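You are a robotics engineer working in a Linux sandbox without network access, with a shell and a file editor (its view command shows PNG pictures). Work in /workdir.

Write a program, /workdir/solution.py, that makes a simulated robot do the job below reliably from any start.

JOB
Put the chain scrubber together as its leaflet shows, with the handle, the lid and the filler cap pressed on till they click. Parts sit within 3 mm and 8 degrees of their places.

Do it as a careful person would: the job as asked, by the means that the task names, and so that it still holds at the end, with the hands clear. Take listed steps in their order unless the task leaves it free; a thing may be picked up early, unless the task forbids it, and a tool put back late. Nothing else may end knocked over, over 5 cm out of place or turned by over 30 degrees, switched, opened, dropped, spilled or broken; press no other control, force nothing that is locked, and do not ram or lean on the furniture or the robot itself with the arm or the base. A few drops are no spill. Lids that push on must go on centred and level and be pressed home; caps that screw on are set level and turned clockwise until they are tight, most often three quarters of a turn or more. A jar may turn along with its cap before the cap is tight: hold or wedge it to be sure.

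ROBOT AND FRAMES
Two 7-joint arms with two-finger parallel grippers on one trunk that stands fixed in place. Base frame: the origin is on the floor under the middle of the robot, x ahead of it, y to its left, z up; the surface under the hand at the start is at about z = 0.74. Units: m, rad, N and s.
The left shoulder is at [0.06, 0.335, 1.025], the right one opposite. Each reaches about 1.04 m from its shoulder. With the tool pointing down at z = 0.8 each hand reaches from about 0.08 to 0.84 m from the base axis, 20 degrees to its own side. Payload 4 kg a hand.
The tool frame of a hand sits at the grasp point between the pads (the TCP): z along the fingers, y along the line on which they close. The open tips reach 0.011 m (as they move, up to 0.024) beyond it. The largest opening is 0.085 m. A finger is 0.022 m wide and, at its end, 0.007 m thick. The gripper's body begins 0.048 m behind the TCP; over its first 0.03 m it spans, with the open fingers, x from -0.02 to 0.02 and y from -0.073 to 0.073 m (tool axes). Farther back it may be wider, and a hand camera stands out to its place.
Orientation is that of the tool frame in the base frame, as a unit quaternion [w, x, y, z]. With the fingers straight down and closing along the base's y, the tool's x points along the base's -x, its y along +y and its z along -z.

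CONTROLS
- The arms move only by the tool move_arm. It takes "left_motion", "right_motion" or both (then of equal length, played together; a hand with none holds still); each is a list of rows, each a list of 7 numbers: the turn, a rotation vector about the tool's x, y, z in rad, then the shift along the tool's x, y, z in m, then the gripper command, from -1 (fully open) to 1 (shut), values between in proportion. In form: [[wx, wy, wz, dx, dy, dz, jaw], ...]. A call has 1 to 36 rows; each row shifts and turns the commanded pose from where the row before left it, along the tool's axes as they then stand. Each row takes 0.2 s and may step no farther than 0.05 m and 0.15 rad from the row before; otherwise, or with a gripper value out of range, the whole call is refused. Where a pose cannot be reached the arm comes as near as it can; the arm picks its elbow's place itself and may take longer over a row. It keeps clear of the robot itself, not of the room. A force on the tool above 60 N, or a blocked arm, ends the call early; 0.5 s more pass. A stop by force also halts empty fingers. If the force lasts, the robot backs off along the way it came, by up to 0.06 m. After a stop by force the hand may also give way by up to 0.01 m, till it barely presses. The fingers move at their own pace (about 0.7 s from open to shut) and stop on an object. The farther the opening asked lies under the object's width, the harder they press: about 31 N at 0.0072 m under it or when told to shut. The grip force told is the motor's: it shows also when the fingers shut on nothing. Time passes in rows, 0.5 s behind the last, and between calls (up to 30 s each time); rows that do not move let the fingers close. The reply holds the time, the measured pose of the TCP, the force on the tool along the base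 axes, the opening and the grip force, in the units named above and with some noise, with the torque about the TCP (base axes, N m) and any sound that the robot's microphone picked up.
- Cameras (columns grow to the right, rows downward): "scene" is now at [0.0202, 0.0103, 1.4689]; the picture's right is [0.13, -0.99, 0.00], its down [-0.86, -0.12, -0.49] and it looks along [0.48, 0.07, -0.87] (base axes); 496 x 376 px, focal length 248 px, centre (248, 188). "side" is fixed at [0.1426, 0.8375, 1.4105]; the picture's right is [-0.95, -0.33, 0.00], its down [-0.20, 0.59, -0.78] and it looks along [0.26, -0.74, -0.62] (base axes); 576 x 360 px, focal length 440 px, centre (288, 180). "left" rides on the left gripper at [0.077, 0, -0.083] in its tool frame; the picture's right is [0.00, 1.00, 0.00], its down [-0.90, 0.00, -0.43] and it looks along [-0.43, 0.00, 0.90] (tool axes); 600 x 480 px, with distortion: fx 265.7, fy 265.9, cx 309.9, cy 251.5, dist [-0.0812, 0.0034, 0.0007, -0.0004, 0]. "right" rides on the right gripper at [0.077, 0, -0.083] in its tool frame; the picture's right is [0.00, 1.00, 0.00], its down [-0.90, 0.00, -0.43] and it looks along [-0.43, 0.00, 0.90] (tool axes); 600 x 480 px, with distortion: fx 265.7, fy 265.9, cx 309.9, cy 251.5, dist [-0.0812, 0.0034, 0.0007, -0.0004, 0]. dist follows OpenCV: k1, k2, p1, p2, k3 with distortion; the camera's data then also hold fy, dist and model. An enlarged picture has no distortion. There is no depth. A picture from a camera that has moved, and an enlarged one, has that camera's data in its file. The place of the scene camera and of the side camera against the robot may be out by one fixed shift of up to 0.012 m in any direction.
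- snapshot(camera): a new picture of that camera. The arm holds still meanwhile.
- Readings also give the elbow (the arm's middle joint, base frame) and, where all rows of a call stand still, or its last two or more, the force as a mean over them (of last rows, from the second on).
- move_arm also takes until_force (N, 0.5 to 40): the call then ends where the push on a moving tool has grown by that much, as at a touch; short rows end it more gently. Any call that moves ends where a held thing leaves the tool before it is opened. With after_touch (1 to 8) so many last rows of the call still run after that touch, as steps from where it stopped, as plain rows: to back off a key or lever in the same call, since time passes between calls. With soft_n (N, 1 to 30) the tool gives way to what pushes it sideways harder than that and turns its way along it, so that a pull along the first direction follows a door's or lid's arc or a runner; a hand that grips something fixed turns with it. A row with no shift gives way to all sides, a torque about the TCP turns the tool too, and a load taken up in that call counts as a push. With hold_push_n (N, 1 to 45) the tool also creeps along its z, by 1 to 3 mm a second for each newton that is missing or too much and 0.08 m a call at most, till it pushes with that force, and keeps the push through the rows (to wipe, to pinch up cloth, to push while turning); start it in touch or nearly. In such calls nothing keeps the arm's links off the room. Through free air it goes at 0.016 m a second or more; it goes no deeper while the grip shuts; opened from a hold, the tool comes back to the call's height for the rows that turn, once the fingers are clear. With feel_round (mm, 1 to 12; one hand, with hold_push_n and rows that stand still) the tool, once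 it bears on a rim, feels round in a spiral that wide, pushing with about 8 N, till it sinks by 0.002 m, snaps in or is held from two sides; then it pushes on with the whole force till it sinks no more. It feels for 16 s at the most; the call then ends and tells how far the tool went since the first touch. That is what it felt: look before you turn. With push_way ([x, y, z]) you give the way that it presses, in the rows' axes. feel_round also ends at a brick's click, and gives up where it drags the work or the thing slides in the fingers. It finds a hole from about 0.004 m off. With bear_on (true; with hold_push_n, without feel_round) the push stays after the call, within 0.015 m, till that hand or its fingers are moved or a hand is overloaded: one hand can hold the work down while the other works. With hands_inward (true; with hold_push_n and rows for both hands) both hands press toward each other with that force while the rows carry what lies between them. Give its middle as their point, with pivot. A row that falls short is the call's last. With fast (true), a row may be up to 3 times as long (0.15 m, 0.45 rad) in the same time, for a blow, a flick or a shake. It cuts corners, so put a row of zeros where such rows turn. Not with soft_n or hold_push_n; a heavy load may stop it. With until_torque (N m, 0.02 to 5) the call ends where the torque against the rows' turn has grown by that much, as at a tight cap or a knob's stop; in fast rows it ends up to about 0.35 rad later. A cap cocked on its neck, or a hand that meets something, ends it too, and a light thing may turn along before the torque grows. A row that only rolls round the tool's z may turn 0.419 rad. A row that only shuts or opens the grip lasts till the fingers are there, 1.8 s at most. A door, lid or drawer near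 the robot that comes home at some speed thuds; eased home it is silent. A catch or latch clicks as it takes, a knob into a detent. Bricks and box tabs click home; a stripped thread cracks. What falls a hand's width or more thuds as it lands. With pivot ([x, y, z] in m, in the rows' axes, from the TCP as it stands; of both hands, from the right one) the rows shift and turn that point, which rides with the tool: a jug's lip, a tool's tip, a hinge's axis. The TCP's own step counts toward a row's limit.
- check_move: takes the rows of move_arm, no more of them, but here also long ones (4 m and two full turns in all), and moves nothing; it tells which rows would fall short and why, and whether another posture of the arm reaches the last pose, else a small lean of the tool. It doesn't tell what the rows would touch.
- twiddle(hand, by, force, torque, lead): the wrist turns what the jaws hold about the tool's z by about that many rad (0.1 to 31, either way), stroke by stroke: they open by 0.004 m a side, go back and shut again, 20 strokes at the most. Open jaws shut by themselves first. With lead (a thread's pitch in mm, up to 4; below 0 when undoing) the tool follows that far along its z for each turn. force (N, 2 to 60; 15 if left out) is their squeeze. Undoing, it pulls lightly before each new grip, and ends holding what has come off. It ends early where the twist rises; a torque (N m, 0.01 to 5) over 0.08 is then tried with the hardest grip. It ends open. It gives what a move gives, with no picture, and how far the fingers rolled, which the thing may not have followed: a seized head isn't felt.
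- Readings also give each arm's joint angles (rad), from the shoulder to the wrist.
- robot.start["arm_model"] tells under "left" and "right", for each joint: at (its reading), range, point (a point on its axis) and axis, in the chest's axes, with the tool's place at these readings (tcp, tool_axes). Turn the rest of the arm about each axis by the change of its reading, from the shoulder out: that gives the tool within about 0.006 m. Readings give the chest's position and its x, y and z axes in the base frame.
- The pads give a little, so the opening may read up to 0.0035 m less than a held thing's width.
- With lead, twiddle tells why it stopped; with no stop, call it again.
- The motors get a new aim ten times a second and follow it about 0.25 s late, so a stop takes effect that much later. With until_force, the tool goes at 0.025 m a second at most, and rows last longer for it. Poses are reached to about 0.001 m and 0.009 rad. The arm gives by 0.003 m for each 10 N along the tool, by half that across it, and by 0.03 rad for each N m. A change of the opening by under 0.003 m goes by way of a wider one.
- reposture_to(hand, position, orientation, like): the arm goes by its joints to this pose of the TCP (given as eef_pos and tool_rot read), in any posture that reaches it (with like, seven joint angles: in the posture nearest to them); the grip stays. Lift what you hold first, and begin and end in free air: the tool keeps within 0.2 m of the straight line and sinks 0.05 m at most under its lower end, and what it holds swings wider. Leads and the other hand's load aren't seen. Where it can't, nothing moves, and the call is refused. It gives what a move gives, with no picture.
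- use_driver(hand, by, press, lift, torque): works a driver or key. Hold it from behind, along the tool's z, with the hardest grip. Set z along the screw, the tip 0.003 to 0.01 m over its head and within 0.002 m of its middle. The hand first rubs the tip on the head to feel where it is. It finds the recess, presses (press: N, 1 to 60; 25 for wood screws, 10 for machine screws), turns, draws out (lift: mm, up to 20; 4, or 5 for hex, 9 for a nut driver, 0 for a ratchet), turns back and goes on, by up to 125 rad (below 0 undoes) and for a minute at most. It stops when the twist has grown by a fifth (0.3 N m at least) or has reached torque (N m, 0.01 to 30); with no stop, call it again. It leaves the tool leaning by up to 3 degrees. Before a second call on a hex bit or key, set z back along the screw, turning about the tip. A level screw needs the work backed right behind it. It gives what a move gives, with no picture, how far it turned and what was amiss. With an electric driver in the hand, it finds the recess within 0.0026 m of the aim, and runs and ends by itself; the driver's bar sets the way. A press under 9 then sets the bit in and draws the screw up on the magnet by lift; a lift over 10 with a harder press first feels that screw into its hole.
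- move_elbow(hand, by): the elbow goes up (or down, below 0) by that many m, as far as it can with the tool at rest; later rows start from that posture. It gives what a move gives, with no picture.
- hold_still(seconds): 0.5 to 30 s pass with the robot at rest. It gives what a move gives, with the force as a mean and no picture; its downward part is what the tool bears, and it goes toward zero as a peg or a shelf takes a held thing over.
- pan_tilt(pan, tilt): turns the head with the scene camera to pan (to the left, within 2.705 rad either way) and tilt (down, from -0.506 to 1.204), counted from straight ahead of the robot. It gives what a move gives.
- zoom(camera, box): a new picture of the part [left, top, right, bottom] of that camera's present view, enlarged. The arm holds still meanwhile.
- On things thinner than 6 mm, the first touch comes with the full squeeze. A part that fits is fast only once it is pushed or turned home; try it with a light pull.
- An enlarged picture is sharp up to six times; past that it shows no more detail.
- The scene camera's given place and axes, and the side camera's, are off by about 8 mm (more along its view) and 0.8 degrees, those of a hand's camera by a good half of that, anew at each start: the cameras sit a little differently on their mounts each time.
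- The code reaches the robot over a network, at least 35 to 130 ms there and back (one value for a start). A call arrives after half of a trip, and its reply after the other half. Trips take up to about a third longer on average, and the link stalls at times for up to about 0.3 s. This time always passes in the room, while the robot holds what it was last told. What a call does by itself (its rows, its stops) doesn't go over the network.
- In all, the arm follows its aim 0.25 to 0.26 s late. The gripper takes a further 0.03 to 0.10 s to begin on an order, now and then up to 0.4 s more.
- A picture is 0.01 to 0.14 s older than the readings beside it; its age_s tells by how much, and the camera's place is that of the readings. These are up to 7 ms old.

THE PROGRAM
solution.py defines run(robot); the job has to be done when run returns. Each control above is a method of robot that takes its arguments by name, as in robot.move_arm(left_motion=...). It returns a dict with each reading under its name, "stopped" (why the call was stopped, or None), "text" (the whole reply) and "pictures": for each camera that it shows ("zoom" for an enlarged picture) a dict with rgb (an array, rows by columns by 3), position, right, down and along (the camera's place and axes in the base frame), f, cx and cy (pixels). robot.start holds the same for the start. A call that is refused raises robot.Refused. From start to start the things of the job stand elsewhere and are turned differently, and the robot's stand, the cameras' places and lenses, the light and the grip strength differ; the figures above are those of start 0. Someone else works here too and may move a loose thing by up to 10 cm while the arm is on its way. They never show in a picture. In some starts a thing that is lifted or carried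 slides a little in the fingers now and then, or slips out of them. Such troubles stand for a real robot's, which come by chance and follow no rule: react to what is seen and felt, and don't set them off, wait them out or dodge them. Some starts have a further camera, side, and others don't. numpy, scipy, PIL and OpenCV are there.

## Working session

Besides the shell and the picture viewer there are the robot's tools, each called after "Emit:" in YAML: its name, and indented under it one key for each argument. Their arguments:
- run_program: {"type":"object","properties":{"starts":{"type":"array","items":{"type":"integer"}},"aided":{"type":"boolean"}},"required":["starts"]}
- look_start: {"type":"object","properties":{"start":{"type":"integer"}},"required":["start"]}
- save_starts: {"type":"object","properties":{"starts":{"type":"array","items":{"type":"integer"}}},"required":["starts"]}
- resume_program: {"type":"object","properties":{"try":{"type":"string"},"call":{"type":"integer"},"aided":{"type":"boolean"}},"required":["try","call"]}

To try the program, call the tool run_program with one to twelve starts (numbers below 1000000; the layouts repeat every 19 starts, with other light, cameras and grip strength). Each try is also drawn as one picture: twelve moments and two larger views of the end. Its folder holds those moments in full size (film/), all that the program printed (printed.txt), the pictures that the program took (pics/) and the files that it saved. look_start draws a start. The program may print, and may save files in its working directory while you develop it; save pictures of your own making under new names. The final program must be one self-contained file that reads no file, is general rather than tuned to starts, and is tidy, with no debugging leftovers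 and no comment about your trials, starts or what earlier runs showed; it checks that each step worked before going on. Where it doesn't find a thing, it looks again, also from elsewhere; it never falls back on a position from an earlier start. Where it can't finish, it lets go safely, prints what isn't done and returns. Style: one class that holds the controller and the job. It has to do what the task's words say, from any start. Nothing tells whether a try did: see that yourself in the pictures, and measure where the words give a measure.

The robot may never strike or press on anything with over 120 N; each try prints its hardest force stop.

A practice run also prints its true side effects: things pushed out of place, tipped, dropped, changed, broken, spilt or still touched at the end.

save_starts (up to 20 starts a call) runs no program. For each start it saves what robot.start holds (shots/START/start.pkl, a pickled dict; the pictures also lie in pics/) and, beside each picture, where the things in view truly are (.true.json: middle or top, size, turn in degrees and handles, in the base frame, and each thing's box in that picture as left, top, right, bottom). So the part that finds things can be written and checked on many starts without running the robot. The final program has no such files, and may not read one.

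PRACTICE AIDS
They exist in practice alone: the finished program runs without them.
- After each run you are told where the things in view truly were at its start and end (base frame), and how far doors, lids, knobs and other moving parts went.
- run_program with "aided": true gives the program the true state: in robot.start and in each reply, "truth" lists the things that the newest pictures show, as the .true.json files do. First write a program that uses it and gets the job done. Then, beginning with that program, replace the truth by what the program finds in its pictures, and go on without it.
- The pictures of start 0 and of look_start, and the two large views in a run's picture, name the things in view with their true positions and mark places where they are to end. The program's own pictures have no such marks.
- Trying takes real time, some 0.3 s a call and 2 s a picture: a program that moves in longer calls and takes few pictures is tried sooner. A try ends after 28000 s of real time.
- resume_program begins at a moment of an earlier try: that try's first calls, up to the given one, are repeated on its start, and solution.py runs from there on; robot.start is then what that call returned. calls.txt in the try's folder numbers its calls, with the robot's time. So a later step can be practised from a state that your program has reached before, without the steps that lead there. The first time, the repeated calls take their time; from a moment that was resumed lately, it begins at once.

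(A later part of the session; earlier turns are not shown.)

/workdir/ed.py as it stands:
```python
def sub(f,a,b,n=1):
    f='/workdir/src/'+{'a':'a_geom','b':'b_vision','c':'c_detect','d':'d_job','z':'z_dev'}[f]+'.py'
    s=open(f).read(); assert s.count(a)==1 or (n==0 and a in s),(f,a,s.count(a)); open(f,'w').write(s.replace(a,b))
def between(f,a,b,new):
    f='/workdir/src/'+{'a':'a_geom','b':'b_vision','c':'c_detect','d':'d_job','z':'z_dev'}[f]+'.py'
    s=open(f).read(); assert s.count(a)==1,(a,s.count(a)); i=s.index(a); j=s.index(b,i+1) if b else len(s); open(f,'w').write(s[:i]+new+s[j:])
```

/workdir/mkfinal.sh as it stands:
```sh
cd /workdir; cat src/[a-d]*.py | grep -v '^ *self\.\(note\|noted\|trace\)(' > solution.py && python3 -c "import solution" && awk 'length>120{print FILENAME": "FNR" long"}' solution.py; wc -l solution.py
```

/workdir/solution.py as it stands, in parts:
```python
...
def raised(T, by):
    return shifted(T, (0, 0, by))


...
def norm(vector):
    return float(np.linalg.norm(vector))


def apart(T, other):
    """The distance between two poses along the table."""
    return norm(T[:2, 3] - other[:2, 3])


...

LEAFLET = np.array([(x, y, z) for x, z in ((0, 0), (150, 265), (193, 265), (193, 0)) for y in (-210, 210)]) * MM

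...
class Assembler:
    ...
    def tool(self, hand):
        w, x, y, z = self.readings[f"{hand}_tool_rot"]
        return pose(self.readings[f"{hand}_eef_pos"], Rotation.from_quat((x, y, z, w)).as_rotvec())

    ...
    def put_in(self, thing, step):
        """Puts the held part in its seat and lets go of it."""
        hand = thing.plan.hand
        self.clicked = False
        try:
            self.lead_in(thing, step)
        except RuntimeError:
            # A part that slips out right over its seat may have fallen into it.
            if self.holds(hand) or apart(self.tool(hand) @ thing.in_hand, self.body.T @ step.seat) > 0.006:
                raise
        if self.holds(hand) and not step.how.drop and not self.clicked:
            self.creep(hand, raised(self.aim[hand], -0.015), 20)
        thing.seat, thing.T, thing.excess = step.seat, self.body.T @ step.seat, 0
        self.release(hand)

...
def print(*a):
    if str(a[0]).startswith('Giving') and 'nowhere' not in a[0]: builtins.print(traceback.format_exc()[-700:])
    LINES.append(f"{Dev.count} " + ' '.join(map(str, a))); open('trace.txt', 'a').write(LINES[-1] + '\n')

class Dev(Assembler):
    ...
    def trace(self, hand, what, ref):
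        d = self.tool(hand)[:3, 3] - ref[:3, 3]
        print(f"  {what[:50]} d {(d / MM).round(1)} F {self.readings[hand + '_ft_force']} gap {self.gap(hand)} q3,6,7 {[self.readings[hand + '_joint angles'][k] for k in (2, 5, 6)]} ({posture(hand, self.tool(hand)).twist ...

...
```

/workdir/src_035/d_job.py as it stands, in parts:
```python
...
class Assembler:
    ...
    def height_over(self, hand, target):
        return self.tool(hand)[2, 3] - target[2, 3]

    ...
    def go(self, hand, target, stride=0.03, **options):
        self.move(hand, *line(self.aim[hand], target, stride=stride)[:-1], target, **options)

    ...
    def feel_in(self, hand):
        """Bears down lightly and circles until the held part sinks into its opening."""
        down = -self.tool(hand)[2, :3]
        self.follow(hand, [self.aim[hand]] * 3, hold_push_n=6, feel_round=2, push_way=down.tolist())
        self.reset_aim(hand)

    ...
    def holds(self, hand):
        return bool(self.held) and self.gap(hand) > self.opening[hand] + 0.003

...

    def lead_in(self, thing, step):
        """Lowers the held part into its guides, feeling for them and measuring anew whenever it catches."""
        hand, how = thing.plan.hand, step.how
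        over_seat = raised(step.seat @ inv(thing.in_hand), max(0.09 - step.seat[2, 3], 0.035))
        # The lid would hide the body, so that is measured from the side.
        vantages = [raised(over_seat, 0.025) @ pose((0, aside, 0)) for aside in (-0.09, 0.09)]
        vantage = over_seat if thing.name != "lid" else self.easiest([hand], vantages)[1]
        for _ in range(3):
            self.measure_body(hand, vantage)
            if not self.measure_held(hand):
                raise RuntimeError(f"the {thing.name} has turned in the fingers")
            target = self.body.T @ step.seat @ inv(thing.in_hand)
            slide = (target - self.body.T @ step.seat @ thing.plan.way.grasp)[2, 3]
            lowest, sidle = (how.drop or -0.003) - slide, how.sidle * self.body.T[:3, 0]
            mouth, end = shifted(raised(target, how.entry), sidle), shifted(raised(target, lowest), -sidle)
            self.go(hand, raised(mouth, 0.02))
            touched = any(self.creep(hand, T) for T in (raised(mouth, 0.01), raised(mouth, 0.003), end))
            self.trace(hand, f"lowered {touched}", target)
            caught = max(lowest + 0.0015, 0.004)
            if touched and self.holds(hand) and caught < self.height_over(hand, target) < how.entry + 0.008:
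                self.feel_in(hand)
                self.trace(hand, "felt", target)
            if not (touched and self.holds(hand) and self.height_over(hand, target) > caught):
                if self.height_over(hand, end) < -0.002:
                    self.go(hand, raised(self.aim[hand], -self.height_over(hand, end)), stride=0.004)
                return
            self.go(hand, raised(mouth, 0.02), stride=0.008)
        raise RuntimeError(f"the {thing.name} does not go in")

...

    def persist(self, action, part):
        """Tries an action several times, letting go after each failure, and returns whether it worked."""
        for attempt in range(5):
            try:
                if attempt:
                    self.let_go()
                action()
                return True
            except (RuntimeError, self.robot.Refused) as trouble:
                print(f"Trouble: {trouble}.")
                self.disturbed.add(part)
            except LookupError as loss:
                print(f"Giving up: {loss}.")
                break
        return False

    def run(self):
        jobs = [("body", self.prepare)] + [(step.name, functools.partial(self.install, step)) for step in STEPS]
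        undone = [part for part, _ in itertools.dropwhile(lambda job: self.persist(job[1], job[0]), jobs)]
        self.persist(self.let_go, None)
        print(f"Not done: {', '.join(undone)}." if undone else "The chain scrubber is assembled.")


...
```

View /workdir/v/a.png

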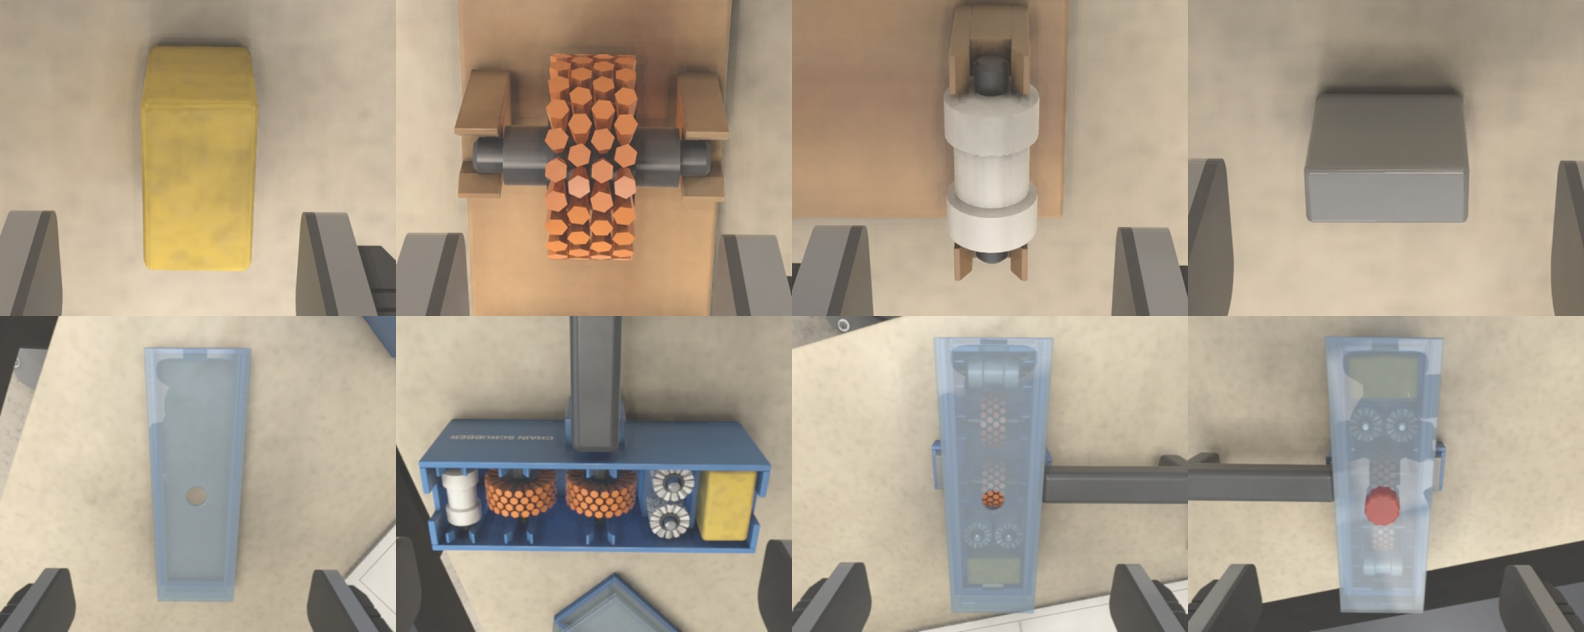

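```bash
cd /workdir && cat ed.py && python3 - <<'E'
exec(open('ed.py').read())
between('d', "            caught = max(lowest + 0.0015, 0.004)\n", "                if self.height_over(hand, end) < -0.002:\n",
'''            low_enough = raised(target, max(lowest + 0.0015, 0.004))
            if touched and self.is_caught(hand, low_enough) and self.height_over(hand, mouth) < 0.008:
                self.feel_in(hand)
                self.trace(hand, "felt", target)
            if not (touched and self.is_caught(hand, low_enough)):
''')
sub('d', '''    def lead_in(self, thing, step):
''', '''    def is_caught(self, hand, low_enough):
        """Whether a part that has met something is still held, has not clicked and has further to go."""
        return self.holds(hand) and not self.clicked and self.height_over(hand, low_enough) > 0

    def lead_in(self, thing, step):
''')
sub('d', "    def persist(self, action, part):", "    def persist(self, part, action):")
sub('d', "except (RuntimeError, self.robot.Refused) as trouble:", "except (RuntimeError, ValueError, cv2.error, self.robot.Refused) as trouble:")
sub('d', '''        undone = [part for part, _ in itertools.dropwhile(lambda job: self.persist(job[1], job[0]), jobs)]
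        self.persist(self.let_go, None)
        print(f"Not done: {', '.join(undone)}." if undone else "The chain scrubber is assembled.")
''', '''        while jobs and self.persist(*jobs[0]):
            jobs.pop(0)
        self.persist(None, self.let_go)
        print(f"Not done: {', '.join(part for part, _ in jobs)}." if jobs else "The chain scrubber is assembled.")
''')
sub('a', "LEAFLET = np.array(", "# The wedge of room that a leaning leaflet board takes up, from the middle of its foot.\nLEAFLET = np.array(")
E
diff src_035/d_job.py src/d_job.py; sh mkfinal.sh; python3 -m pyflakes solution.py 2>&1 | head; python3 - <<'E'
import ast,re
src=open('/workdir/solution.py').read(); t=ast.parse(src)
names=[n.name for n in ast.walk(t) if isinstance(n,(ast.FunctionDef,ast.ClassDef))]
names+=[x.id for n in t.body if isinstance(n,ast.Assign) for x in ast.walk(n.targets[0]) if isinstance(x,ast.Name)]
names+=[n.attr for n in ast.walk(t) if isinstance(n,ast.Attribute) and isinstance(n.ctx,ast.Store)]
print('unused:',[n for n in set(names) if len(re.findall(r'\b'+n+r'\b',src))<2])
for f in ast.walk(t):
    if isinstance(f,ast.FunctionDef):
        st={n.id for n in ast.walk(f) if isinstance(n,ast.Name) and isinstance(n.ctx,ast.Store)}|{a.arg for a in f.args.args}
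        ld={n.id for n in ast.walk(f) if isinstance(n,ast.Name) and isinstance(n.ctx,ast.Load)}
        if st-ld-{'_','self'}: print(f.name, st-ld-{'_','self'})
print([l for l in src.split('\n') if re.search(r'truth|trial|start \d|debug|open\(|pickle|print\(',l)])
E
```

```text
def sub(f,a,b,n=1):
    f='/workdir/src/'+{'a':'a_geom','b':'b_vision','c':'c_detect','d':'d_job','z':'z_dev'}[f]+'.py'
    s=open(f).read(); assert s.count(a)==1 or (n==0 and a in s),(f,a,s.count(a)); open(f,'w').write(s.replace(a,b))
def between(f,a,b,new):
    f='/workdir/src/'+{'a':'a_geom','b':'b_vision','c':'c_detect','d':'d_job','z':'z_dev'}[f]+'.py'
    s=open(f).read(); assert s.count(a)==1,(a,s.count(a)); i=s.index(a); j=s.index(b,i+1) if b else len(s); open(f,'w').write(s[:i]+new+s[j:])
653a654,657
>     def is_caught(self, hand, low_enough):
>         """Whether a part that has met something is still held, has not clicked and has further to go."""
>         return self.holds(hand) and not self.clicked and self.height_over(hand, low_enough) > 0
> 
672,673c676,677
<             caught = max(lowest + 0.0015, 0.004)
<             if touched and self.holds(hand) and caught < self.height_over(hand, target) < how.entry + 0.008:
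---
>             low_enough = raised(target, max(lowest + 0.0015, 0.004))
>             if touched and self.is_caught(hand, low_enough) and self.height_over(hand, mouth) < 0.008:
676c680
<             if not (touched and self.holds(hand) and self.height_over(hand, target) > caught):
---
>             if not (touched and self.is_caught(hand, low_enough)):
742c746
<     def persist(self, action, part):
---
>     def persist(self, part, action):
750c754
<             except (RuntimeError, self.robot.Refused) as trouble:
---
>             except (RuntimeError, ValueError, cv2.error, self.robot.Refused) as trouble:
760,762c764,767
<         undone = [part for part, _ in itertools.dropwhile(lambda job: self.persist(job[1], job[0]), jobs)]
<         self.persist(self.let_go, None)
<         print(f"Not done: {', '.join(undone)}." if undone else "The chain scrubber is assembled.")
---
>         while jobs and self.persist(*jobs[0]):
>             jobs.pop(0)
>         self.persist(None, self.let_go)
>         print(f"Not done: {', '.join(part for part, _ in jobs)}." if jobs else "The chain scrubber is assembled.")
1555 solution.py
python3.13: No module named pyflakes
unused: ['__init__']
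['                print(f"Trouble: {trouble}.")', '                print(f"Giving up: {loss}.")', '        print(f"Not done: {\', \'.join(part for part, _ in jobs)}." if jobs else "The chain scrubber is assembled.")']
```

```bash
cd /workdir && python3 - <<'E'
exec(open('ed.py').read())
sub('d', '''            if self.holds(hand) or apart(self.tool(hand) @ thing.in_hand, self.body.T @ step.seat) > 0.006:
                raise
''', '''            over_seat = apart(self.tool(hand) @ thing.in_hand, self.body.T @ step.seat) < 0.006
            if not self.clicked and (self.holds(hand) or not over_seat):
                raise
''')
E
sh mkfinal.sh && cp solution.py final_037.py && cp -r src src_037
```

```text
1556 solution.py
```

Emit:
run_program:
  starts: [1400,2401,3402,4403,5404,6405,7406,8407,9408,10409,11410,12411]

```text
start 1400: the program ran to its end; ended at 589 s after 342 calls; force stops 0; side effects: none; picture: runs/037_start1400/film.png
truly, at the start (base frame, m): scrubber body middle [0.427, 0.116, 0.766], turned -99.0 degrees; brush wheel middle [0.445, 0.354, 0.765], turned -92.0 degrees; brush wheel middle [0.443, 0.286, 0.765], turned -92.0 degrees; guide roller middle [0.441, 0.228, 0.765], turned -92.0 degrees; side brush middle [0.572, 0.378, 0.75], turned 174.0 degrees; side brush middle [0.341, 0.053, 0.75], turned -115.0 degrees; wiper pad middle [0.418, 0.413, 0.754], turned 13.0 degrees; swarf magnet middle [0.345, 0.375, 0.751], turned 42.0 degrees; scrubber handle middle [0.418, -0.251, 0.76], turned -94.0 degrees; scrubber lid middle [0.412, -0.086, 0.751], turned -47.0 degrees; filler cap middle [0.337, -0.2, 0.748], turned -43.0 degrees; brush stand middle [0.443, 0.295, 0.754], turned -92.0 degrees; leaflet middle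 [0.596, 0.099, 0.873], turned -90.0 degrees; scrap tray middle [0.383, 0.565, 0.754], turned -90.0 degrees
truly, at the end (base frame, m): scrubber body middle [0.425, 0.117, 0.766], turned -99.0 degrees; brush wheel middle [0.417, 0.083, 0.771], turned -100.0 degrees; brush wheel middle [0.423, 0.121, 0.771], turned -99.0 degrees; guide roller middle [0.412, 0.056, 0.778], turned 80.0 degrees; side brush middle [0.418, 0.153, 0.776], turned 131.0 degrees; side brush middle [0.438, 0.15, 0.776], turned -86.0 degrees; wiper pad middle [0.433, 0.176, 0.776], turned -99.0 degrees; swarf magnet middle [0.454, 0.112, 0.755], turned 81.0 degrees; scrubber handle middle [0.347, 0.13, 0.773], turned -99.0 degrees; scrubber lid middle [0.422, 0.117, 0.798], turned -99.0 degrees; filler cap middle [0.422, 0.117, 0.813], turned -40.0 degrees; scrap tray middle [0.383, 0.565, 0.754], turned -90.0 degrees; new gear middle [0.433, 0.655, 0.746], turned -90.0 degrees; leaflet middle [0.594, 0.77, 0.873], turned -90.0 degrees
The chain scrubber is assembled.

start 2401: the program ran to its end; ended at 526 s after 329 calls; force stops 0; side effects: none; picture: runs/037_start2401/film.png
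truly, at the start (base frame, m): scrubber body middle [0.323, 0.015, 0.766], turned -160.0 degrees; brush wheel middle [0.315, 0.344, 0.765], turned -73.0 degrees; brush wheel middle [0.334, 0.279, 0.765], turned -73.0 degrees; guide roller middle [0.351, 0.224, 0.765], turned -73.0 degrees; side brush middle [0.286, 0.128, 0.75], turned 41.0 degrees; side brush middle [0.281, -0.133, 0.75], turned -154.0 degrees; wiper pad middle [0.41, 0.478, 0.754], turned 36.0 degrees; swarf magnet middle [0.449, 0.348, 0.751], turned 114.0 degrees; scrubber handle middle [0.419, -0.311, 0.76], turned -123.0 degrees; scrubber lid middle [0.312, -0.213, 0.751], turned -165.0 degrees; filler cap middle [0.352, -0.106, 0.748], turned 103.0 degrees; leaflet middle [0.538, 0.008, 0.873], turned -88.0 degrees; brush stand middle [0.332, 0.287, 0.754], turned -73.0 degrees; scrap tray middle [0.333, 0.515, 0.754], turned -90.0 degrees; new gear middle [0.383, 0.605, 0.746], turned -90.0 degrees
truly, at the end (base frame, m): scrubber body middle [0.326, 0.017, 0.766], turned -160.0 degrees; brush wheel middle [0.292, 0.008, 0.771], turned -160.0 degrees; brush wheel middle [0.328, 0.021, 0.771], turned -162.0 degrees; guide roller middle [0.266, -0.001, 0.778], turned -160.0 degrees; side brush middle [0.354, 0.041, 0.776], turned 24.0 degrees; side brush middle [0.361, 0.022, 0.776], turned -127.0 degrees; wiper pad middle [0.381, 0.04, 0.776], turned 20.0 degrees; swarf magnet middle [0.336, -0.011, 0.755], turned 19.0 degrees; scrubber handle middle [0.299, 0.092, 0.773], turned -160.0 degrees; scrubber lid middle [0.325, 0.019, 0.799], turned -161.0 degrees; filler cap middle [0.325, 0.019, 0.813], turned 124.0 degrees; new gear middle [0.383, 0.605, 0.746], turned -90.0 degrees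; leaflet middle [0.543, 0.72, 0.873], turned -90.0 degrees; scrap tray middle [0.333, 0.515, 0.754], turned -90.0 degrees; brush stand middle [0.332, 0.287, 0.754], turned -73.0 degrees
The chain scrubber is assembled.

start 3402: the program ran to its end; ended at 561 s after 331 calls; force stops 0; side effects: none; picture: runs/037_start3402/film.png
truly, at the start (base frame, m): scrubber body middle [0.402, -0.041, 0.766], turned 7.0 degrees; brush wheel middle [0.493, 0.279, 0.765], turned -89.0 degrees; brush wheel middle [0.495, 0.211, 0.765], turned -89.0 degrees; guide roller middle [0.496, 0.153, 0.765], turned -89.0 degrees; side brush middle [0.35, 0.298, 0.75], turned 120.0 degrees; side brush middle [0.369, 0.155, 0.75], turned -141.0 degrees; wiper pad middle [0.438, 0.404, 0.754], turned -147.0 degrees; swarf magnet middle [0.408, 0.132, 0.751], turned -92.0 degrees; scrubber handle middle [0.423, -0.224, 0.76], turned -108.0 degrees; scrubber lid middle [0.59, -0.211, 0.751], turned 160.0 degrees; filler cap middle [0.436, 0.255, 0.748], turned 99.0 degrees; leaflet middle [0.642, 0.088, 0.873], turned -88.0 degrees; brush stand middle [0.494, 0.219, 0.754], turned -89.0 degrees; scrap tray middle [0.433, 0.515, 0.754], turned -90.0 degrees; new gear middle [0.483, 0.605, 0.746], turned -90.0 degrees; leaflet middle [0.644, 0.72, 0.873], turned -90.0 degrees
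truly, at the end (base frame, m): scrubber body middle [0.401, -0.037, 0.766], turned 7.0 degrees; brush wheel middle [0.436, -0.035, 0.771], turned -173.0 degrees; brush wheel middle [0.398, -0.04, 0.771], turned -173.0 degrees; guide roller middle [0.463, -0.032, 0.778], turned -173.0 degrees; side brush middle [0.368, -0.054, 0.776], turned 75.0 degrees; side brush middle [0.365, -0.035, 0.776], turned -172.0 degrees; wiper pad middle [0.342, -0.049, 0.776], turned -174.0 degrees; swarf magnet middle [0.397, -0.008, 0.755], turned -173.0 degrees; scrubber handle middle [0.411, -0.116, 0.773], turned 7.0 degrees; scrubber lid middle [0.402, -0.04, 0.798], turned -173.0 degrees; filler cap middle [0.402, -0.04, 0.812], turned 76.0 degrees; new gear middle [0.483, 0.605, 0.746], turned -90.0 degrees; scrap tray middle [0.433, 0.515, 0.754], turned -90.0 degrees; leaflet middle [0.644, 0.72, 0.873], turned -90.0 degrees
The chain scrubber is assembled.

start 4403: the program ran to its end; ended at 557 s after 327 calls; force stops 0; side effects: none; picture: runs/037_start4403/film.png
truly, at the start (base frame, m): scrubber body middle [0.395, 0.005, 0.766], turned -18.0 degrees; brush wheel middle [0.413, 0.274, 0.765], turned -113.0 degrees; brush wheel middle [0.386, 0.211, 0.765], turned -113.0 degrees; guide roller middle [0.363, 0.158, 0.765], turned -113.0 degrees; side brush middle [0.383, -0.121, 0.75], turned -72.0 degrees; side brush middle [0.544, 0.326, 0.75], turned 160.0 degrees; wiper pad middle [0.43, 0.371, 0.754], turned -176.0 degrees; swarf magnet middle [0.498, 0.354, 0.751], turned -101.0 degrees; scrubber handle middle [0.366, -0.297, 0.76], turned 113.0 degrees; scrubber lid middle [0.388, -0.197, 0.751], turned 162.0 degrees; filler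 cap middle [0.359, 0.09, 0.748], turned 93.0 degrees; leaflet middle [0.594, 0.05, 0.873], turned -90.0 degrees; brush stand middle [0.389, 0.219, 0.754], turned -113.0 degrees; scrap tray middle [0.383, 0.515, 0.754], turned -90.0 degrees
truly, at the end (base frame, m): scrubber body middle [0.394, 0.004, 0.766], turned -18.0 degrees; brush wheel middle [0.427, -0.009, 0.771], turned 161.0 degrees; brush wheel middle [0.39, 0.003, 0.771], turned 162.0 degrees; guide roller middle [0.452, -0.018, 0.778], turned 162.0 degrees; side brush middle [0.363, 0.022, 0.776], turned -65.0 degrees; side brush middle [0.357, 0.003, 0.776], turned 100.0 degrees; wiper pad middle [0.335, 0.021, 0.776], turned 162.0 degrees; swarf magnet middle [0.404, 0.033, 0.755], turned 162.0 degrees; scrubber handle middle [0.369, -0.071, 0.773], turned -18.0 degrees; scrubber lid middle [0.393, 0.002, 0.799], turned 162.0 degrees; filler cap middle [0.393, 0.002, 0.813], turned 75.0 degrees; new gear middle [0.433, 0.605, 0.746], turned -90.0 degrees; scrap tray middle [0.383, 0.515, 0.754], turned -90.0 degrees; leaflet middle [0.594, 0.72, 0.873], turned -90.0 degrees
The chain scrubber is assembled.

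start 5404: the program ran to its end; ended at 628 s after 345 calls; force stops 0; side effects: none; picture: runs/037_start5404/film.png
truly, at the start (base frame, m): scrubber body middle [0.303, 0.125, 0.766], turned 170.0 degrees; brush wheel middle [0.396, 0.412, 0.765], turned -92.0 degrees; brush wheel middle [0.394, 0.344, 0.765], turned -92.0 degrees; guide roller middle [0.392, 0.286, 0.765], turned -92.0 degrees; side brush middle [0.308, 0.516, 0.75], turned -94.0 degrees; side brush middle [0.247, 0.375, 0.75], turned -43.0 degrees; wiper pad middle [0.316, 0.225, 0.754], turned -94.0 degrees; swarf magnet middle [0.372, 0.207, 0.751], turned -89.0 degrees; scrubber handle middle [0.43, -0.156, 0.76], turned 60.0 degrees; scrubber lid middle [0.313, -0.023, 0.751], turned -61.0 degrees; filler cap middle [0.348, -0.187, 0.748], turned 44.0 degrees; leaflet middle [0.538, 0.175, 0.873], turned -90.0 degrees; brush stand middle [0.394, 0.353, 0.754], turned -92.0 degrees; scrap tray middle [0.333, 0.615, 0.754], turned -90.0 degrees; new gear middle [0.383, 0.705, 0.746], turned -90.0 degrees
truly, at the end (base frame, m): scrubber body middle [0.297, 0.13, 0.766], turned 169.0 degrees; brush wheel middle [0.263, 0.139, 0.771], turned 169.0 degrees; brush wheel middle [0.301, 0.132, 0.771], turned 170.0 degrees; guide roller middle [0.237, 0.144, 0.778], turned 169.0 degrees; side brush middle [0.331, 0.116, 0.776], turned -173.0 degrees; side brush middle [0.334, 0.135, 0.776], turned -76.0 degrees; wiper pad middle [0.357, 0.119, 0.776], turned 170.0 degrees; swarf magnet middle [0.291, 0.1, 0.755], turned 170.0 degrees; scrubber handle middle [0.312, 0.207, 0.773], turned 169.0 degrees; scrubber lid middle [0.298, 0.132, 0.798], turned -11.0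 degrees; filler cap middle [0.298, 0.132, 0.812], turned 63.0 degrees; scrap tray middle [0.333, 0.615, 0.754], turned -90.0 degrees; new gear middle [0.383, 0.705, 0.746], turned -90.0 degrees; leaflet middle [0.544, 0.82, 0.873], turned -90.0 degrees; brush stand middle [0.394, 0.352, 0.754], turned -92.0 degrees
The chain scrubber is assembled.

start 6405: the program ran to its end; ended at 640 s after 351 calls; force stops 0; side effects: none; picture: runs/037_start6405/film.png
truly, at the start (base frame, m): scrubber body middle [0.415, 0.078, 0.766], turned -70.0 degrees; brush wheel middle [0.456, 0.351, 0.765], turned -93.0 degrees; brush wheel middle [0.453, 0.283, 0.765], turned -93.0 degrees; guide roller middle [0.45, 0.225, 0.765], turned -93.0 degrees; side brush middle [0.341, 0.296, 0.75], turned -125.0 degrees; side brush middle [0.362, -0.061, 0.75], turned 166.0 degrees; wiper pad middle [0.37, 0.228, 0.754], turned -115.0 degrees; swarf magnet middle [0.53, 0.299, 0.751], turned 96.0 degrees; scrubber handle middle [0.531, -0.277, 0.76], turned -150.0 degrees; scrubber lid middle [0.43, -0.14, 0.751], turned -83.0 degrees; filler cap middle [0.32, -0.164, 0.748], turned -38.0 degrees; leaflet middle [0.596, 0.036, 0.873], turned -89.0 degrees; brush stand middle [0.453, 0.292, 0.754], turned -93.0 degrees; scrap tray middle [0.383, 0.515, 0.754], turned -90.0 degrees; new gear middle [0.433, 0.605, 0.746], turned -90.0 degrees; leaflet middle [0.594, 0.72, 0.873], turned -90.0 degrees
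truly, at the end (base frame, m): scrubber body middle [0.417, 0.081, 0.766], turned -67.0 degrees; brush wheel middle [0.429, 0.048, 0.771], turned -67.0 degrees; brush wheel middle [0.414, 0.083, 0.771], turned -67.0 degrees; guide roller middle [0.439, 0.024, 0.778], turned -67.0 degrees; side brush middle [0.392, 0.108, 0.776], turned -170.0 degrees; side brush middle [0.41, 0.116, 0.776], turned -169.0 degrees; wiper pad middle [0.392, 0.135, 0.776], turned -67.0 degrees; swarf magnet middle [0.445, 0.093, 0.755], turned -67.0 degrees; scrubber handle middle [0.345, 0.05, 0.773], turned -67.0 degrees; scrubber lid middle [0.415, 0.08, 0.798], turned -67.0 degrees; filler cap middle [0.415, 0.08, 0.812], turned -15.0 degrees; new gear middle [0.433, 0.605, 0.746], turned -90.0 degrees; scrap tray middle [0.383, 0.515, 0.754], turned -90.0 degrees; leaflet middle [0.594, 0.72, 0.873], turned -90.0 degrees
The chain scrubber is assembled.

start 7406: the program ran to its end; ended at 555 s after 330 calls; force stops 0; side effects: none; picture: runs/037_start7406/film.png
truly, at the start (base frame, m): scrubber body middle [0.36, 0.103, 0.766], turned 65.0 degrees; brush wheel middle [0.442, 0.376, 0.765], turned -87.0 degrees; brush wheel middle [0.446, 0.308, 0.765], turned -87.0 degrees; guide roller middle [0.449, 0.25, 0.765], turned -87.0 degrees; side brush middle [0.337, 0.314, 0.75], turned 44.0 degrees; side brush middle [0.342, 0.477, 0.75], turned -22.0 degrees; wiper pad middle [0.374, 0.371, 0.754], turned -61.0 degrees; swarf magnet middle [0.389, 0.424, 0.751], turned 4.0 degrees; scrubber handle middle [0.306, -0.136, 0.76], turned -177.0 degrees; scrubber lid middle [0.443, -0.097, 0.751], turned -76.0 degrees; filler cap middle [0.351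, -0.04, 0.748], turned -68.0 degrees; leaflet middle [0.6, 0.055, 0.873], turned -90.0 degrees; scrap tray middle [0.383, 0.565, 0.754], turned -90.0 degrees; brush stand middle [0.445, 0.316, 0.754], turned -87.0 degrees; new gear middle [0.433, 0.655, 0.746], turned -90.0 degrees; leaflet middle [0.593, 0.77, 0.873], turned -90.0 degrees
truly, at the end (base frame, m): scrubber body middle [0.36, 0.104, 0.766], turned 64.0 degrees; brush wheel middle [0.378, 0.135, 0.771], turned -115.0 degrees; brush wheel middle [0.361, 0.1, 0.771], turned -117.0 degrees; guide roller middle [0.39, 0.159, 0.778], turned -116.0 degrees; side brush middle [0.338, 0.076, 0.776], turned 26.0 degrees; side brush middle [0.356, 0.067, 0.776], turned -68.0 degrees; wiper pad middle [0.336, 0.048, 0.776], turned -116.0 degrees; swarf magnet middle [0.333, 0.117, 0.755], turned 64.0 degrees; scrubber handle middle [0.431, 0.07, 0.773], turned 64.0 degrees; scrubber lid middle [0.362, 0.103, 0.798], turned -116.0 degrees; filler cap middle [0.362, 0.103, 0.812], turned -65.0 degrees; scrap tray middle [0.383, 0.565, 0.754], turned -90.0 degrees; new gear middle [0.433, 0.655, 0.746], turned -90.0 degrees; leaflet middle [0.593, 0.77, 0.873], turned -90.0 degrees; brush stand middle [0.445, 0.316, 0.754], turned -87.0 degrees
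The chain scrubber is assembled.

start 8407: the program ran to its end; ended at 632 s after 354 calls; force stops 0; side effects: none; picture: runs/037_start8407/film.png
truly, at the start (base frame, m): scrubber body middle [0.362, 0.066, 0.766], turned 66.0 degrees; brush wheel middle [0.395, 0.372, 0.765], turned -97.0 degrees; brush wheel middle [0.387, 0.304, 0.765], turned -97.0 degrees; guide roller middle [0.379, 0.247, 0.765], turned -97.0 degrees; side brush middle [0.455, 0.088, 0.75], turned 149.0 degrees; side brush middle [0.523, 0.426, 0.75], turned 102.0 degrees; wiper pad middle [0.473, 0.372, 0.754], turned 83.0 degrees; swarf magnet middle [0.617, 0.376, 0.751], turned -97.0 degrees; scrubber handle middle [0.405, -0.131, 0.76], turned -62.0 degrees; scrubber lid middle [0.37, -0.217, 0.751], turned -10.0 degrees; filler cap middle [0.527, -0.173, 0.748], turned 137.0 degrees; leaflet middle [0.588, 0.101, 0.873], turned -92.0 degrees; brush stand middle [0.388, 0.313, 0.754], turned -97.0 degrees; scrap tray middle [0.383, 0.565, 0.754], turned -90.0 degrees
truly, at the end (base frame, m): scrubber body middle [0.362, 0.066, 0.766], turned 67.0 degrees; brush wheel middle [0.378, 0.097, 0.771], turned -113.0 degrees; brush wheel middle [0.363, 0.063, 0.771], turned -113.0 degrees; guide roller middle [0.388, 0.123, 0.778], turned -113.0 degrees; side brush middle [0.359, 0.029, 0.776], turned 161.0 degrees; side brush middle [0.341, 0.037, 0.776], turned 42.0 degrees; wiper pad middle [0.339, 0.01, 0.776], turned 67.0 degrees; swarf magnet middle [0.334, 0.079, 0.755], turned 66.0 degrees; scrubber handle middle [0.434, 0.035, 0.773], turned 67.0 degrees; scrubber lid middle [0.364, 0.065, 0.798], turned 67.0 degrees; filler cap middle [0.364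, 0.065, 0.813], turned 172.0 degrees; scrap tray middle [0.383, 0.565, 0.754], turned -90.0 degrees; new gear middle [0.433, 0.655, 0.746], turned -90.0 degrees; leaflet middle [0.593, 0.77, 0.873], turned -90.0 degrees; brush stand middle [0.387, 0.312, 0.754], turned -97.0 degrees
The chain scrubber is assembled.

start 9408: the program ran to its end; ended at 573 s after 334 calls; force stops 0; side effects: none; picture: runs/037_start9408/film.png
truly, at the start (base frame, m): scrubber body middle [0.285, -0.088, 0.766], turned -34.0 degrees; brush wheel middle [0.37, 0.205, 0.765], turned -80.0 degrees; brush wheel middle [0.382, 0.138, 0.765], turned -80.0 degrees; guide roller middle [0.392, 0.081, 0.765], turned -80.0 degrees; side brush middle [0.23, 0.103, 0.75], turned -7.0 degrees; side brush middle [0.406, -0.042, 0.75], turned 111.0 degrees; wiper pad middle [0.316, 0.029, 0.754], turned 70.0 degrees; swarf magnet middle [0.45, 0.274, 0.751], turned -54.0 degrees; scrubber handle middle [0.3, -0.387, 0.76], turned -137.0 degrees; scrubber lid middle [0.39, -0.284, 0.751], turned 93.0 degrees; filler cap middle [0.402, -0.096, 0.748], turned 148.0 degrees; leaflet middle [0.542, -0.054, 0.873], turned -91.0 degrees; brush stand middle [0.38, 0.147, 0.754], turned -80.0 degrees
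truly, at the end (base frame, m): scrubber body middle [0.285, -0.085, 0.766], turned -31.0 degrees; brush wheel middle [0.313, -0.105, 0.771], turned -32.0 degrees; brush wheel middle [0.281, -0.086, 0.771], turned -31.0 degrees; guide roller middle [0.336, -0.12, 0.778], turned -31.0 degrees; side brush middle [0.248, -0.077, 0.776], turned -5.0 degrees; side brush middle [0.259, -0.061, 0.776], turned 117.0 degrees; wiper pad middle [0.231, -0.056, 0.776], turned 149.0 degrees; swarf magnet middle [0.3, -0.059, 0.755], turned -33.0 degrees; scrubber handle middle [0.244, -0.152, 0.773], turned -31.0 degrees; scrubber lid middle [0.283, -0.087, 0.798], turned 149.0 degrees; filler cap middle [0.283, -0.087, 0.812], turned 146.0 degrees; leaflet middle [0.543, 0.62, 0.873], turned -90.0 degrees; new gear middle [0.383, 0.505, 0.746], turned -90.0 degrees; scrap tray middle [0.333, 0.415, 0.754], turned -90.0 degrees
The chain scrubber is assembled.

start 10409: the program ran to its end; ended at 692 s after 385 calls; force stops 0; side effects: none; picture: runs/037_start10409/film.png
truly, at the start (base frame, m): scrubber body middle [0.403, -0.039, 0.766], turned 169.0 degrees; brush wheel middle [0.488, 0.317, 0.765], turned -90.0 degrees; brush wheel middle [0.488, 0.249, 0.765], turned -90.0 degrees; guide roller middle [0.488, 0.191, 0.765], turned -90.0 degrees; side brush middle [0.426, 0.069, 0.75], turned 85.0 degrees; side brush middle [0.34, 0.411, 0.75], turned 42.0 degrees; wiper pad middle [0.592, 0.344, 0.754], turned -98.0 degrees; swarf magnet middle [0.443, 0.371, 0.751], turned -64.0 degrees; scrubber handle middle [0.644, -0.261, 0.76], turned 142.0 degrees; scrubber lid middle [0.426, -0.257, 0.751], turned 162.0 degrees; filler cap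 middle [0.498, 0.088, 0.748], turned 154.0 degrees; brush stand middle [0.488, 0.257, 0.754], turned -90.0 degrees; leaflet middle [0.636, 0.059, 0.873], turned -87.0 degrees; scrap tray middle [0.433, 0.515, 0.754], turned -90.0 degrees; new gear middle [0.483, 0.605, 0.746], turned -90.0 degrees
truly, at the end (base frame, m): scrubber body middle [0.406, -0.04, 0.766], turned 170.0 degrees; brush wheel middle [0.409, -0.037, 0.771], turned 170.0 degrees; brush wheel middle [0.372, -0.032, 0.771], turned 169.0 degrees; guide roller middle [0.345, -0.026, 0.778], turned 171.0 degrees; side brush middle [0.439, -0.052, 0.776], turned 72.0 degrees; side brush middle [0.443, -0.033, 0.776], turned -25.0 degrees; wiper pad middle [0.466, -0.048, 0.776], turned 170.0 degrees; swarf magnet middle [0.401, -0.069, 0.755], turned 172.0 degrees; scrubber handle middle [0.419, 0.038, 0.773], turned 171.0 degrees; scrubber lid middle [0.406, -0.037, 0.798], turned 171.0 degrees; filler cap middle [0.406, -0.037, 0.812], turned 144.0 degrees; new gear middle [0.483, 0.605, 0.746], turned -90.0 degrees; scrap tray middle [0.433, 0.515, 0.754], turned -90.0 degrees; leaflet middle [0.643, 0.72, 0.873], turned -90.0 degrees
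Trouble: the left hand did not arrive (stopped in row 16 (left hand): the held thing left the tool; the commanded pose is now the measured one).
The chain scrubber is assembled.

start 11410: the program ran to its end; ended at 591 s after 340 calls; force stops 0; side effects: none; picture: runs/037_start11410/film.png
truly, at the start (base frame, m): scrubber body middle [0.326, -0.014, 0.766], turned -68.0 degrees; brush wheel middle [0.432, 0.408, 0.765], turned -91.0 degrees; brush wheel middle [0.431, 0.34, 0.765], turned -91.0 degrees; guide roller middle [0.43, 0.282, 0.765], turned -91.0 degrees; side brush middle [0.512, 0.428, 0.75], turned -76.0 degrees; side brush middle [0.304, 0.391, 0.75], turned 146.0 degrees; wiper pad middle [0.33, 0.158, 0.754], turned 161.0 degrees; swarf magnet middle [0.276, 0.121, 0.751], turned -91.0 degrees; scrubber handle middle [0.406, -0.249, 0.76], turned -124.0 degrees; scrubber lid middle [0.433, -0.095, 0.751], turned -90.0 degrees; filler cap middle [0.331, -0.174, 0.748], turned 115.0 degrees; leaflet middle [0.581, 0.147, 0.873], turned -92.0 degrees; brush stand middle [0.431, 0.348, 0.754], turned -91.0 degrees; scrap tray middle [0.383, 0.565, 0.754], turned -90.0 degrees
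truly, at the end (base frame, m): scrubber body middle [0.324, -0.012, 0.766], turned -67.0 degrees; brush wheel middle [0.335, -0.045, 0.771], turned 113.0 degrees; brush wheel middle [0.321, -0.011, 0.771], turned -68.0 degrees; guide roller middle [0.346, -0.07, 0.778], turned -67.0 degrees; side brush middle [0.317, 0.023, 0.776], turned -150.0 degrees; side brush middle [0.299, 0.015, 0.776], turned 84.0 degrees; wiper pad middle [0.299, 0.043, 0.776], turned 113.0 degrees; swarf magnet middle [0.351, 0.0, 0.755], turned 113.0 degrees; scrubber handle middle [0.252, -0.043, 0.773], turned -67.0 degrees; scrubber lid middle [0.322, -0.013, 0.798], turned -67.0 degrees; filler cap middle [0.322, -0.013, 0.812], turned 138.0 degrees; scrap tray middle [0.383, 0.565, 0.754], turned -90.0 degrees; new gear middle [0.433, 0.655, 0.746], turned -90.0 degrees; leaflet middle [0.593, 0.77, 0.873], turned -90.0 degrees; brush stand middle [0.432, 0.348, 0.754], turned -91.0 degrees
The chain scrubber is assembled.

start 12411: the program ran to its end; ended at 531 s after 329 calls; force stops 0; side effects: none; picture: runs/037_start12411/film.png
truly, at the start (base frame, m): scrubber body middle [0.47, 0.11, 0.766], turned -94.0 degrees; brush wheel middle [0.445, 0.394, 0.765], turned -101.0 degrees; brush wheel middle [0.433, 0.327, 0.765], turned -101.0 degrees; guide roller middle [0.422, 0.27, 0.765], turned -101.0 degrees; side brush middle [0.389, 0.134, 0.75], turned 129.0 degrees; side brush middle [0.352, 0.462, 0.75], turned 83.0 degrees; wiper pad middle [0.348, 0.512, 0.754], turned -83.0 degrees; swarf magnet middle [0.333, 0.355, 0.751], turned 25.0 degrees; scrubber handle middle [0.399, -0.091, 0.76], turned -21.0 degrees; scrubber lid middle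 [0.478, -0.069, 0.751], turned -95.0 degrees; filler cap middle [0.385, 0.054, 0.748], turned -140.0 degrees; leaflet middle [0.639, 0.166, 0.873], turned -87.0 degrees; scrap tray middle [0.433, 0.565, 0.754], turned -90.0 degrees; brush stand middle [0.434, 0.336, 0.754], turned -101.0 degrees; new gear middle [0.483, 0.655, 0.746], turned -90.0 degrees
truly, at the end (base frame, m): scrubber body middle [0.474, 0.114, 0.766], turned -94.0 degrees; brush wheel middle [0.469, 0.079, 0.771], turned -95.0 degrees; brush wheel middle [0.472, 0.117, 0.771], turned -95.0 degrees; guide roller middle [0.466, 0.052, 0.778], turned -95.0 degrees; side brush middle [0.484, 0.148, 0.776], turned 127.0 degrees; side brush middle [0.464, 0.15, 0.776], turned 57.0 degrees; wiper pad middle [0.476, 0.174, 0.776], turned -94.0 degrees; swarf magnet middle [0.504, 0.111, 0.755], turned -94.0 degrees; scrubber handle middle [0.395, 0.12, 0.773], turned -94.0 degrees; scrubber lid middle [0.471, 0.114, 0.798], turned -94.0 degrees; filler cap middle [0.471, 0.114, 0.812], turned -143.0 degrees; scrap tray middle [0.433, 0.565, 0.754], turned -90.0 degrees; new gear middle [0.483, 0.655, 0.746], turned -90.0 degrees; leaflet middle [0.643, 0.77, 0.873], turned -90.0 degrees; brush stand middle [0.434, 0.335, 0.754], turned -101.0 degrees
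The chain scrubber is assembled.
```

```bash
cd /workdir; cat > t21.py <<'E'
import numpy as np
# x y z yaw: body, wheel, wheel, roller, brush, brush, pad, magnet, handle, lid, cap
D={
1400:"425 117 766 -99;417 83 771 -100;423 121 771 -99;412 56 778 80;418 153 776 0;438 150 776 0;433 176 776 -99;454 112 755 81;347 130 773 -99;422 117 798 -99;422 117 813 0",
2401:"326 17 766 -160;292 8 771 -160;328 21 771 -162;266 -1 778 -160;354 41 776 0;361 22 776 0;381 40 776 20;336 -11 755 19;299 92 773 -160;325 19 799 -161;325 19 813 0",
3402:"401 -37 766 7;436 -35 771 -173;398 -40 771 -173;463 -32 778 -173;368 -54 776 0;365 -35 776 0;342 -49 776 -174;397 -8 755 -173;411 -116 773 7;402 -40 798 -173;402 -40 812 0",
4403:"394 4 766 -18;427 -9 771 161;390 3 771 162;452 -18 778 162;363 22 776 0;357 3 776 0;335 21 776 162;404 33 755 162;369 -71 773 -18;393 2 799 162;393 2 813 0",
5404:"297 130 766 169;263 139 771 169;301 132 771 170;237 144 778 169;331 116 776 0;334 135 776 0;357 119 776 170;291 100 755 170;312 207 773 169;298 132 798 -11;298 132 812 0",
6405:"417 81 766 -67;429 48 771 -67;414 83 771 -67;439 24 778 -67;392 108 776 0;410 116 776 0;392 135 776 -67;445 93 755 -67;345 50 773 -67;415 80 798 -67;415 80 812 0",
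7406:"360 104 766 64;378 135 771 -115;361 100 771 -117;390 159 778 -116;338 76 776 0;356 67 776 0;336 48 776 -116;333 117 755 64;431 70 773 64;362 103 798 -116;362 103 812 0",
8407:"362 66 766 67;378 97 771 -113;363 63 771 -113;388 123 778 -113;359 29 776 0;341 37 776 0;339 10 776 67;334 79 755 66;434 35 773 67;364 65 798 67;364 65 813 0",
9408:"285 -85 766 -31;313 -105 771 -32;281 -86 771 -31;336 -120 778 -31;248 -77 776 0;259 -61 776 0;231 -56 776 149;300 -59 755 -33;244 -152 773 -31;283 -87 798 149;283 -87 812 0",
10409:"406 -40 766 170;409 -37 771 170;372 -32 771 169;345 -26 778 171;439 -52 776 0;443 -33 776 0;466 -48 776 170;401 -69 755 172;419 38 773 171;406 -37 798 171;406 -37 812 0",
11410:"324 -12 766 -67;335 -45 771 113;321 -11 771 -68;346 -70 778 -67;317 23 776 0;299 15 776 0;299 43 776 113;351 0 755 113;252 -43 773 -67;322 -13 798 -67;322 -13 812 0",
12411:"474 114 766 -94;469 79 771 -95;472 117 771 -95;466 52 778 -95;484 148 776 0;464 150 776 0;476 174 776 -94;504 111 755 -94;395 120 773 -94;471 114 798 -94;471 114 812 0"}
W=[(-3,0,31),(35,0,31)];B=[(-35,10,36),(-35,-10,36)]
S=[(W,180),(W,180),([(62,0,38)],180),(B,0),(B,0),([(-61,0,36)],180),([(0,32.5,15)],180),([(0,-76.1,33)],360),([(0,0,58)],180),([(0,0,72)],0)]
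for s,t in D.items():
    a=np.array([r.split() for r in t.split(';')],float); y=np.radians(a[0,3]); R=np.array([[np.cos(y),-np.sin(y),0],[np.sin(y),np.cos(y),0],[0,0,1]])
    P=(a[1:,:3]-a[0,:3])@R+(0,2.4,26)
    d=[min(np.linalg.norm(p-np.array(q)) for q in qs) for p,(qs,_) in zip(P,S)]
    e=[abs((r[3]-a[0,3]+per/2)%per-per/2) for r,(_,per) in zip(a[1:],S) if per]
    print(s,np.round(d,1),'max %.1f mm, %.0f deg'%(max(d),max(e)))
E
python3 t21.py; head -5 runs/037_start10409/calls.txt | cut -c1-250; for d in runs/037_*; do echo -n "$(grep -ci snap $d/calls.txt) "; done; echo; grep -n "left the tool" runs/037_start10409/calls.txt | cut -c1-250; ls runs/037_start10409/pics | grep png | tr '\n' ' '; cmp solution.py final_037.py
```

```text
1400 [0.2 0.7 0.9 0.6 0.4 1.8 0.8 0.9 0.7 1.2] max 1.8 mm, 1 deg
2401 [0.8 0.7 1.3 0.7 0.5 1.5 0.4 1.2 1.  1. ] max 1.5 mm, 2 deg
3402 [0.1 0.4 0.2 0.5 1.3 2.5 0.9 1.2 0.9 0.9] max 2.5 mm, 1 deg
4403 [0.5 0.5 0.6 0.1 0.1 0.5 0.8 0.8 1.1 1.1] max 1.1 mm, 1 deg
5404 [0.1 0.6 0.4 1.1 0.6 1.7 0.5 0.1 0.6 0.6] max 1.7 mm, 1 deg
6405 [0.6 0.4 1.  0.4 0.4 1.6 0.4 0.4 0.2 0.2] max 1.6 mm, 0 deg
7406 [0.8 0.3 0.7 0.2 0.2 0.6 0.2 0.6 0.2 0.2] max 0.8 mm, 1 deg
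8407 [0.3 0.7 1.  0.7 0.4 1.8 1.3 0.4 0.2 1. ] max 1.8 mm, 1 deg
9408 [0.8 0.5 1.4 0.9 0.5 0.6 0.5 0.6 0.8 0.8] max 1.4 mm, 2 deg
10409 [1.2 0.4 0.9 1.6 0.9 0.5 0.7 0.9 0.8 0.8] max 1.6 mm, 2 deg
11410 [0.5 0.9 0.  0.4 0.4 1.1 0.7 0.4 0.2 0.2] max 1.1 mm, 1 deg
12411 [0.3 0.2 1.3 0.4 0.2 1.  0.9 0.9 0.6 0.6] max 1.3 mm, 1 deg
1 1.2 s pan_tilt
2 2.8 s move_arm
3 4.2 s move_arm
4 11.4 s move_arm
5 18.6 s move_arm
3 2 2 2 2 2 2 2 2 2 2 2 
000_left.png 000_right.png 000_scene.png 000_side.png 008_scene.png 009_zoom.png 010_zoom.png 011_zoom.png 012_zoom.png 013_zoom.png 014_zoom.png 017_zoom.png 018_zoom.png 020_zoom.png 023_zoom.png 025_zoom.png 028_zoom.png 034_zoom.png 035_zoom.png 037_zoom.png 040_zoom.png 042_zoom.png 045_zoom.png 049_scene.png 050_zoom.png 051_zoom.png 052_zoom.png 053_zoom.png 054_zoom.png 055_zoom.png 058_zoom.png 060_zoom.png 069_zoom.png 071_zoom.png 072_zoom.png 082_zoom.png 091_zoom.png 093_zoom.png 101_zoom.png 103_zoom.png 104_zoom.png 114_zoom.png 123_zoom.png 125_zoom.png 133_zoom.png 135_zoom.png 136_zoom.png 145_zoom.png 153_zoom.png 156_zoom.png 163_zoom.png 166_zoom.png 167_zoom.png 175_zoom.png 183_zoom.png 186_zoom.png 193_zoom.png 195_zoom.png 196_zoom.png 205_zoom.png 213_zoom.png 215_zoom.png 223_zoom.png 225_zoom.png 226_zoom.png 234_zoom.png 242_zoom.png 244_zoom.png 252_zoom.png 257_scene.png 258_zoom.png 259_zoom.png 260_zoom.png 261_zoom.png 262_zoom.png 263_zoom.png 265_zoom.png 267_zoom.png 270_zoom.png 272_zoom.png 274_zoom.png 282_zoom.png 284_zoom.png 285_zoom.png 293_zoom.png 302_zoom.png 304_zoom.png 306_zoom.png 309_zoom.png 311_zoom.png 318_zoom.png 320_zoom.png 321_zoom.png 330_zoom.png 337_zoom.png 339_zoom.png 342_zoom.png 344_zoom.png 346_zoom.png 349_zoom.png 350_zoom.png 354_zoom.png 356_zoom.png 358_zoom.png 360_zoom.png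 362_zoom.png 370_zoom.png 372_zoom.png 373_zoom.png 382_zoom.png 392_zoom.png 394_zoom.png 396_zoom.png 399_zoom.png 401_zoom.png 408_zoom.png 410_zoom.png 411_zoom.png 419_zoom.png 
```

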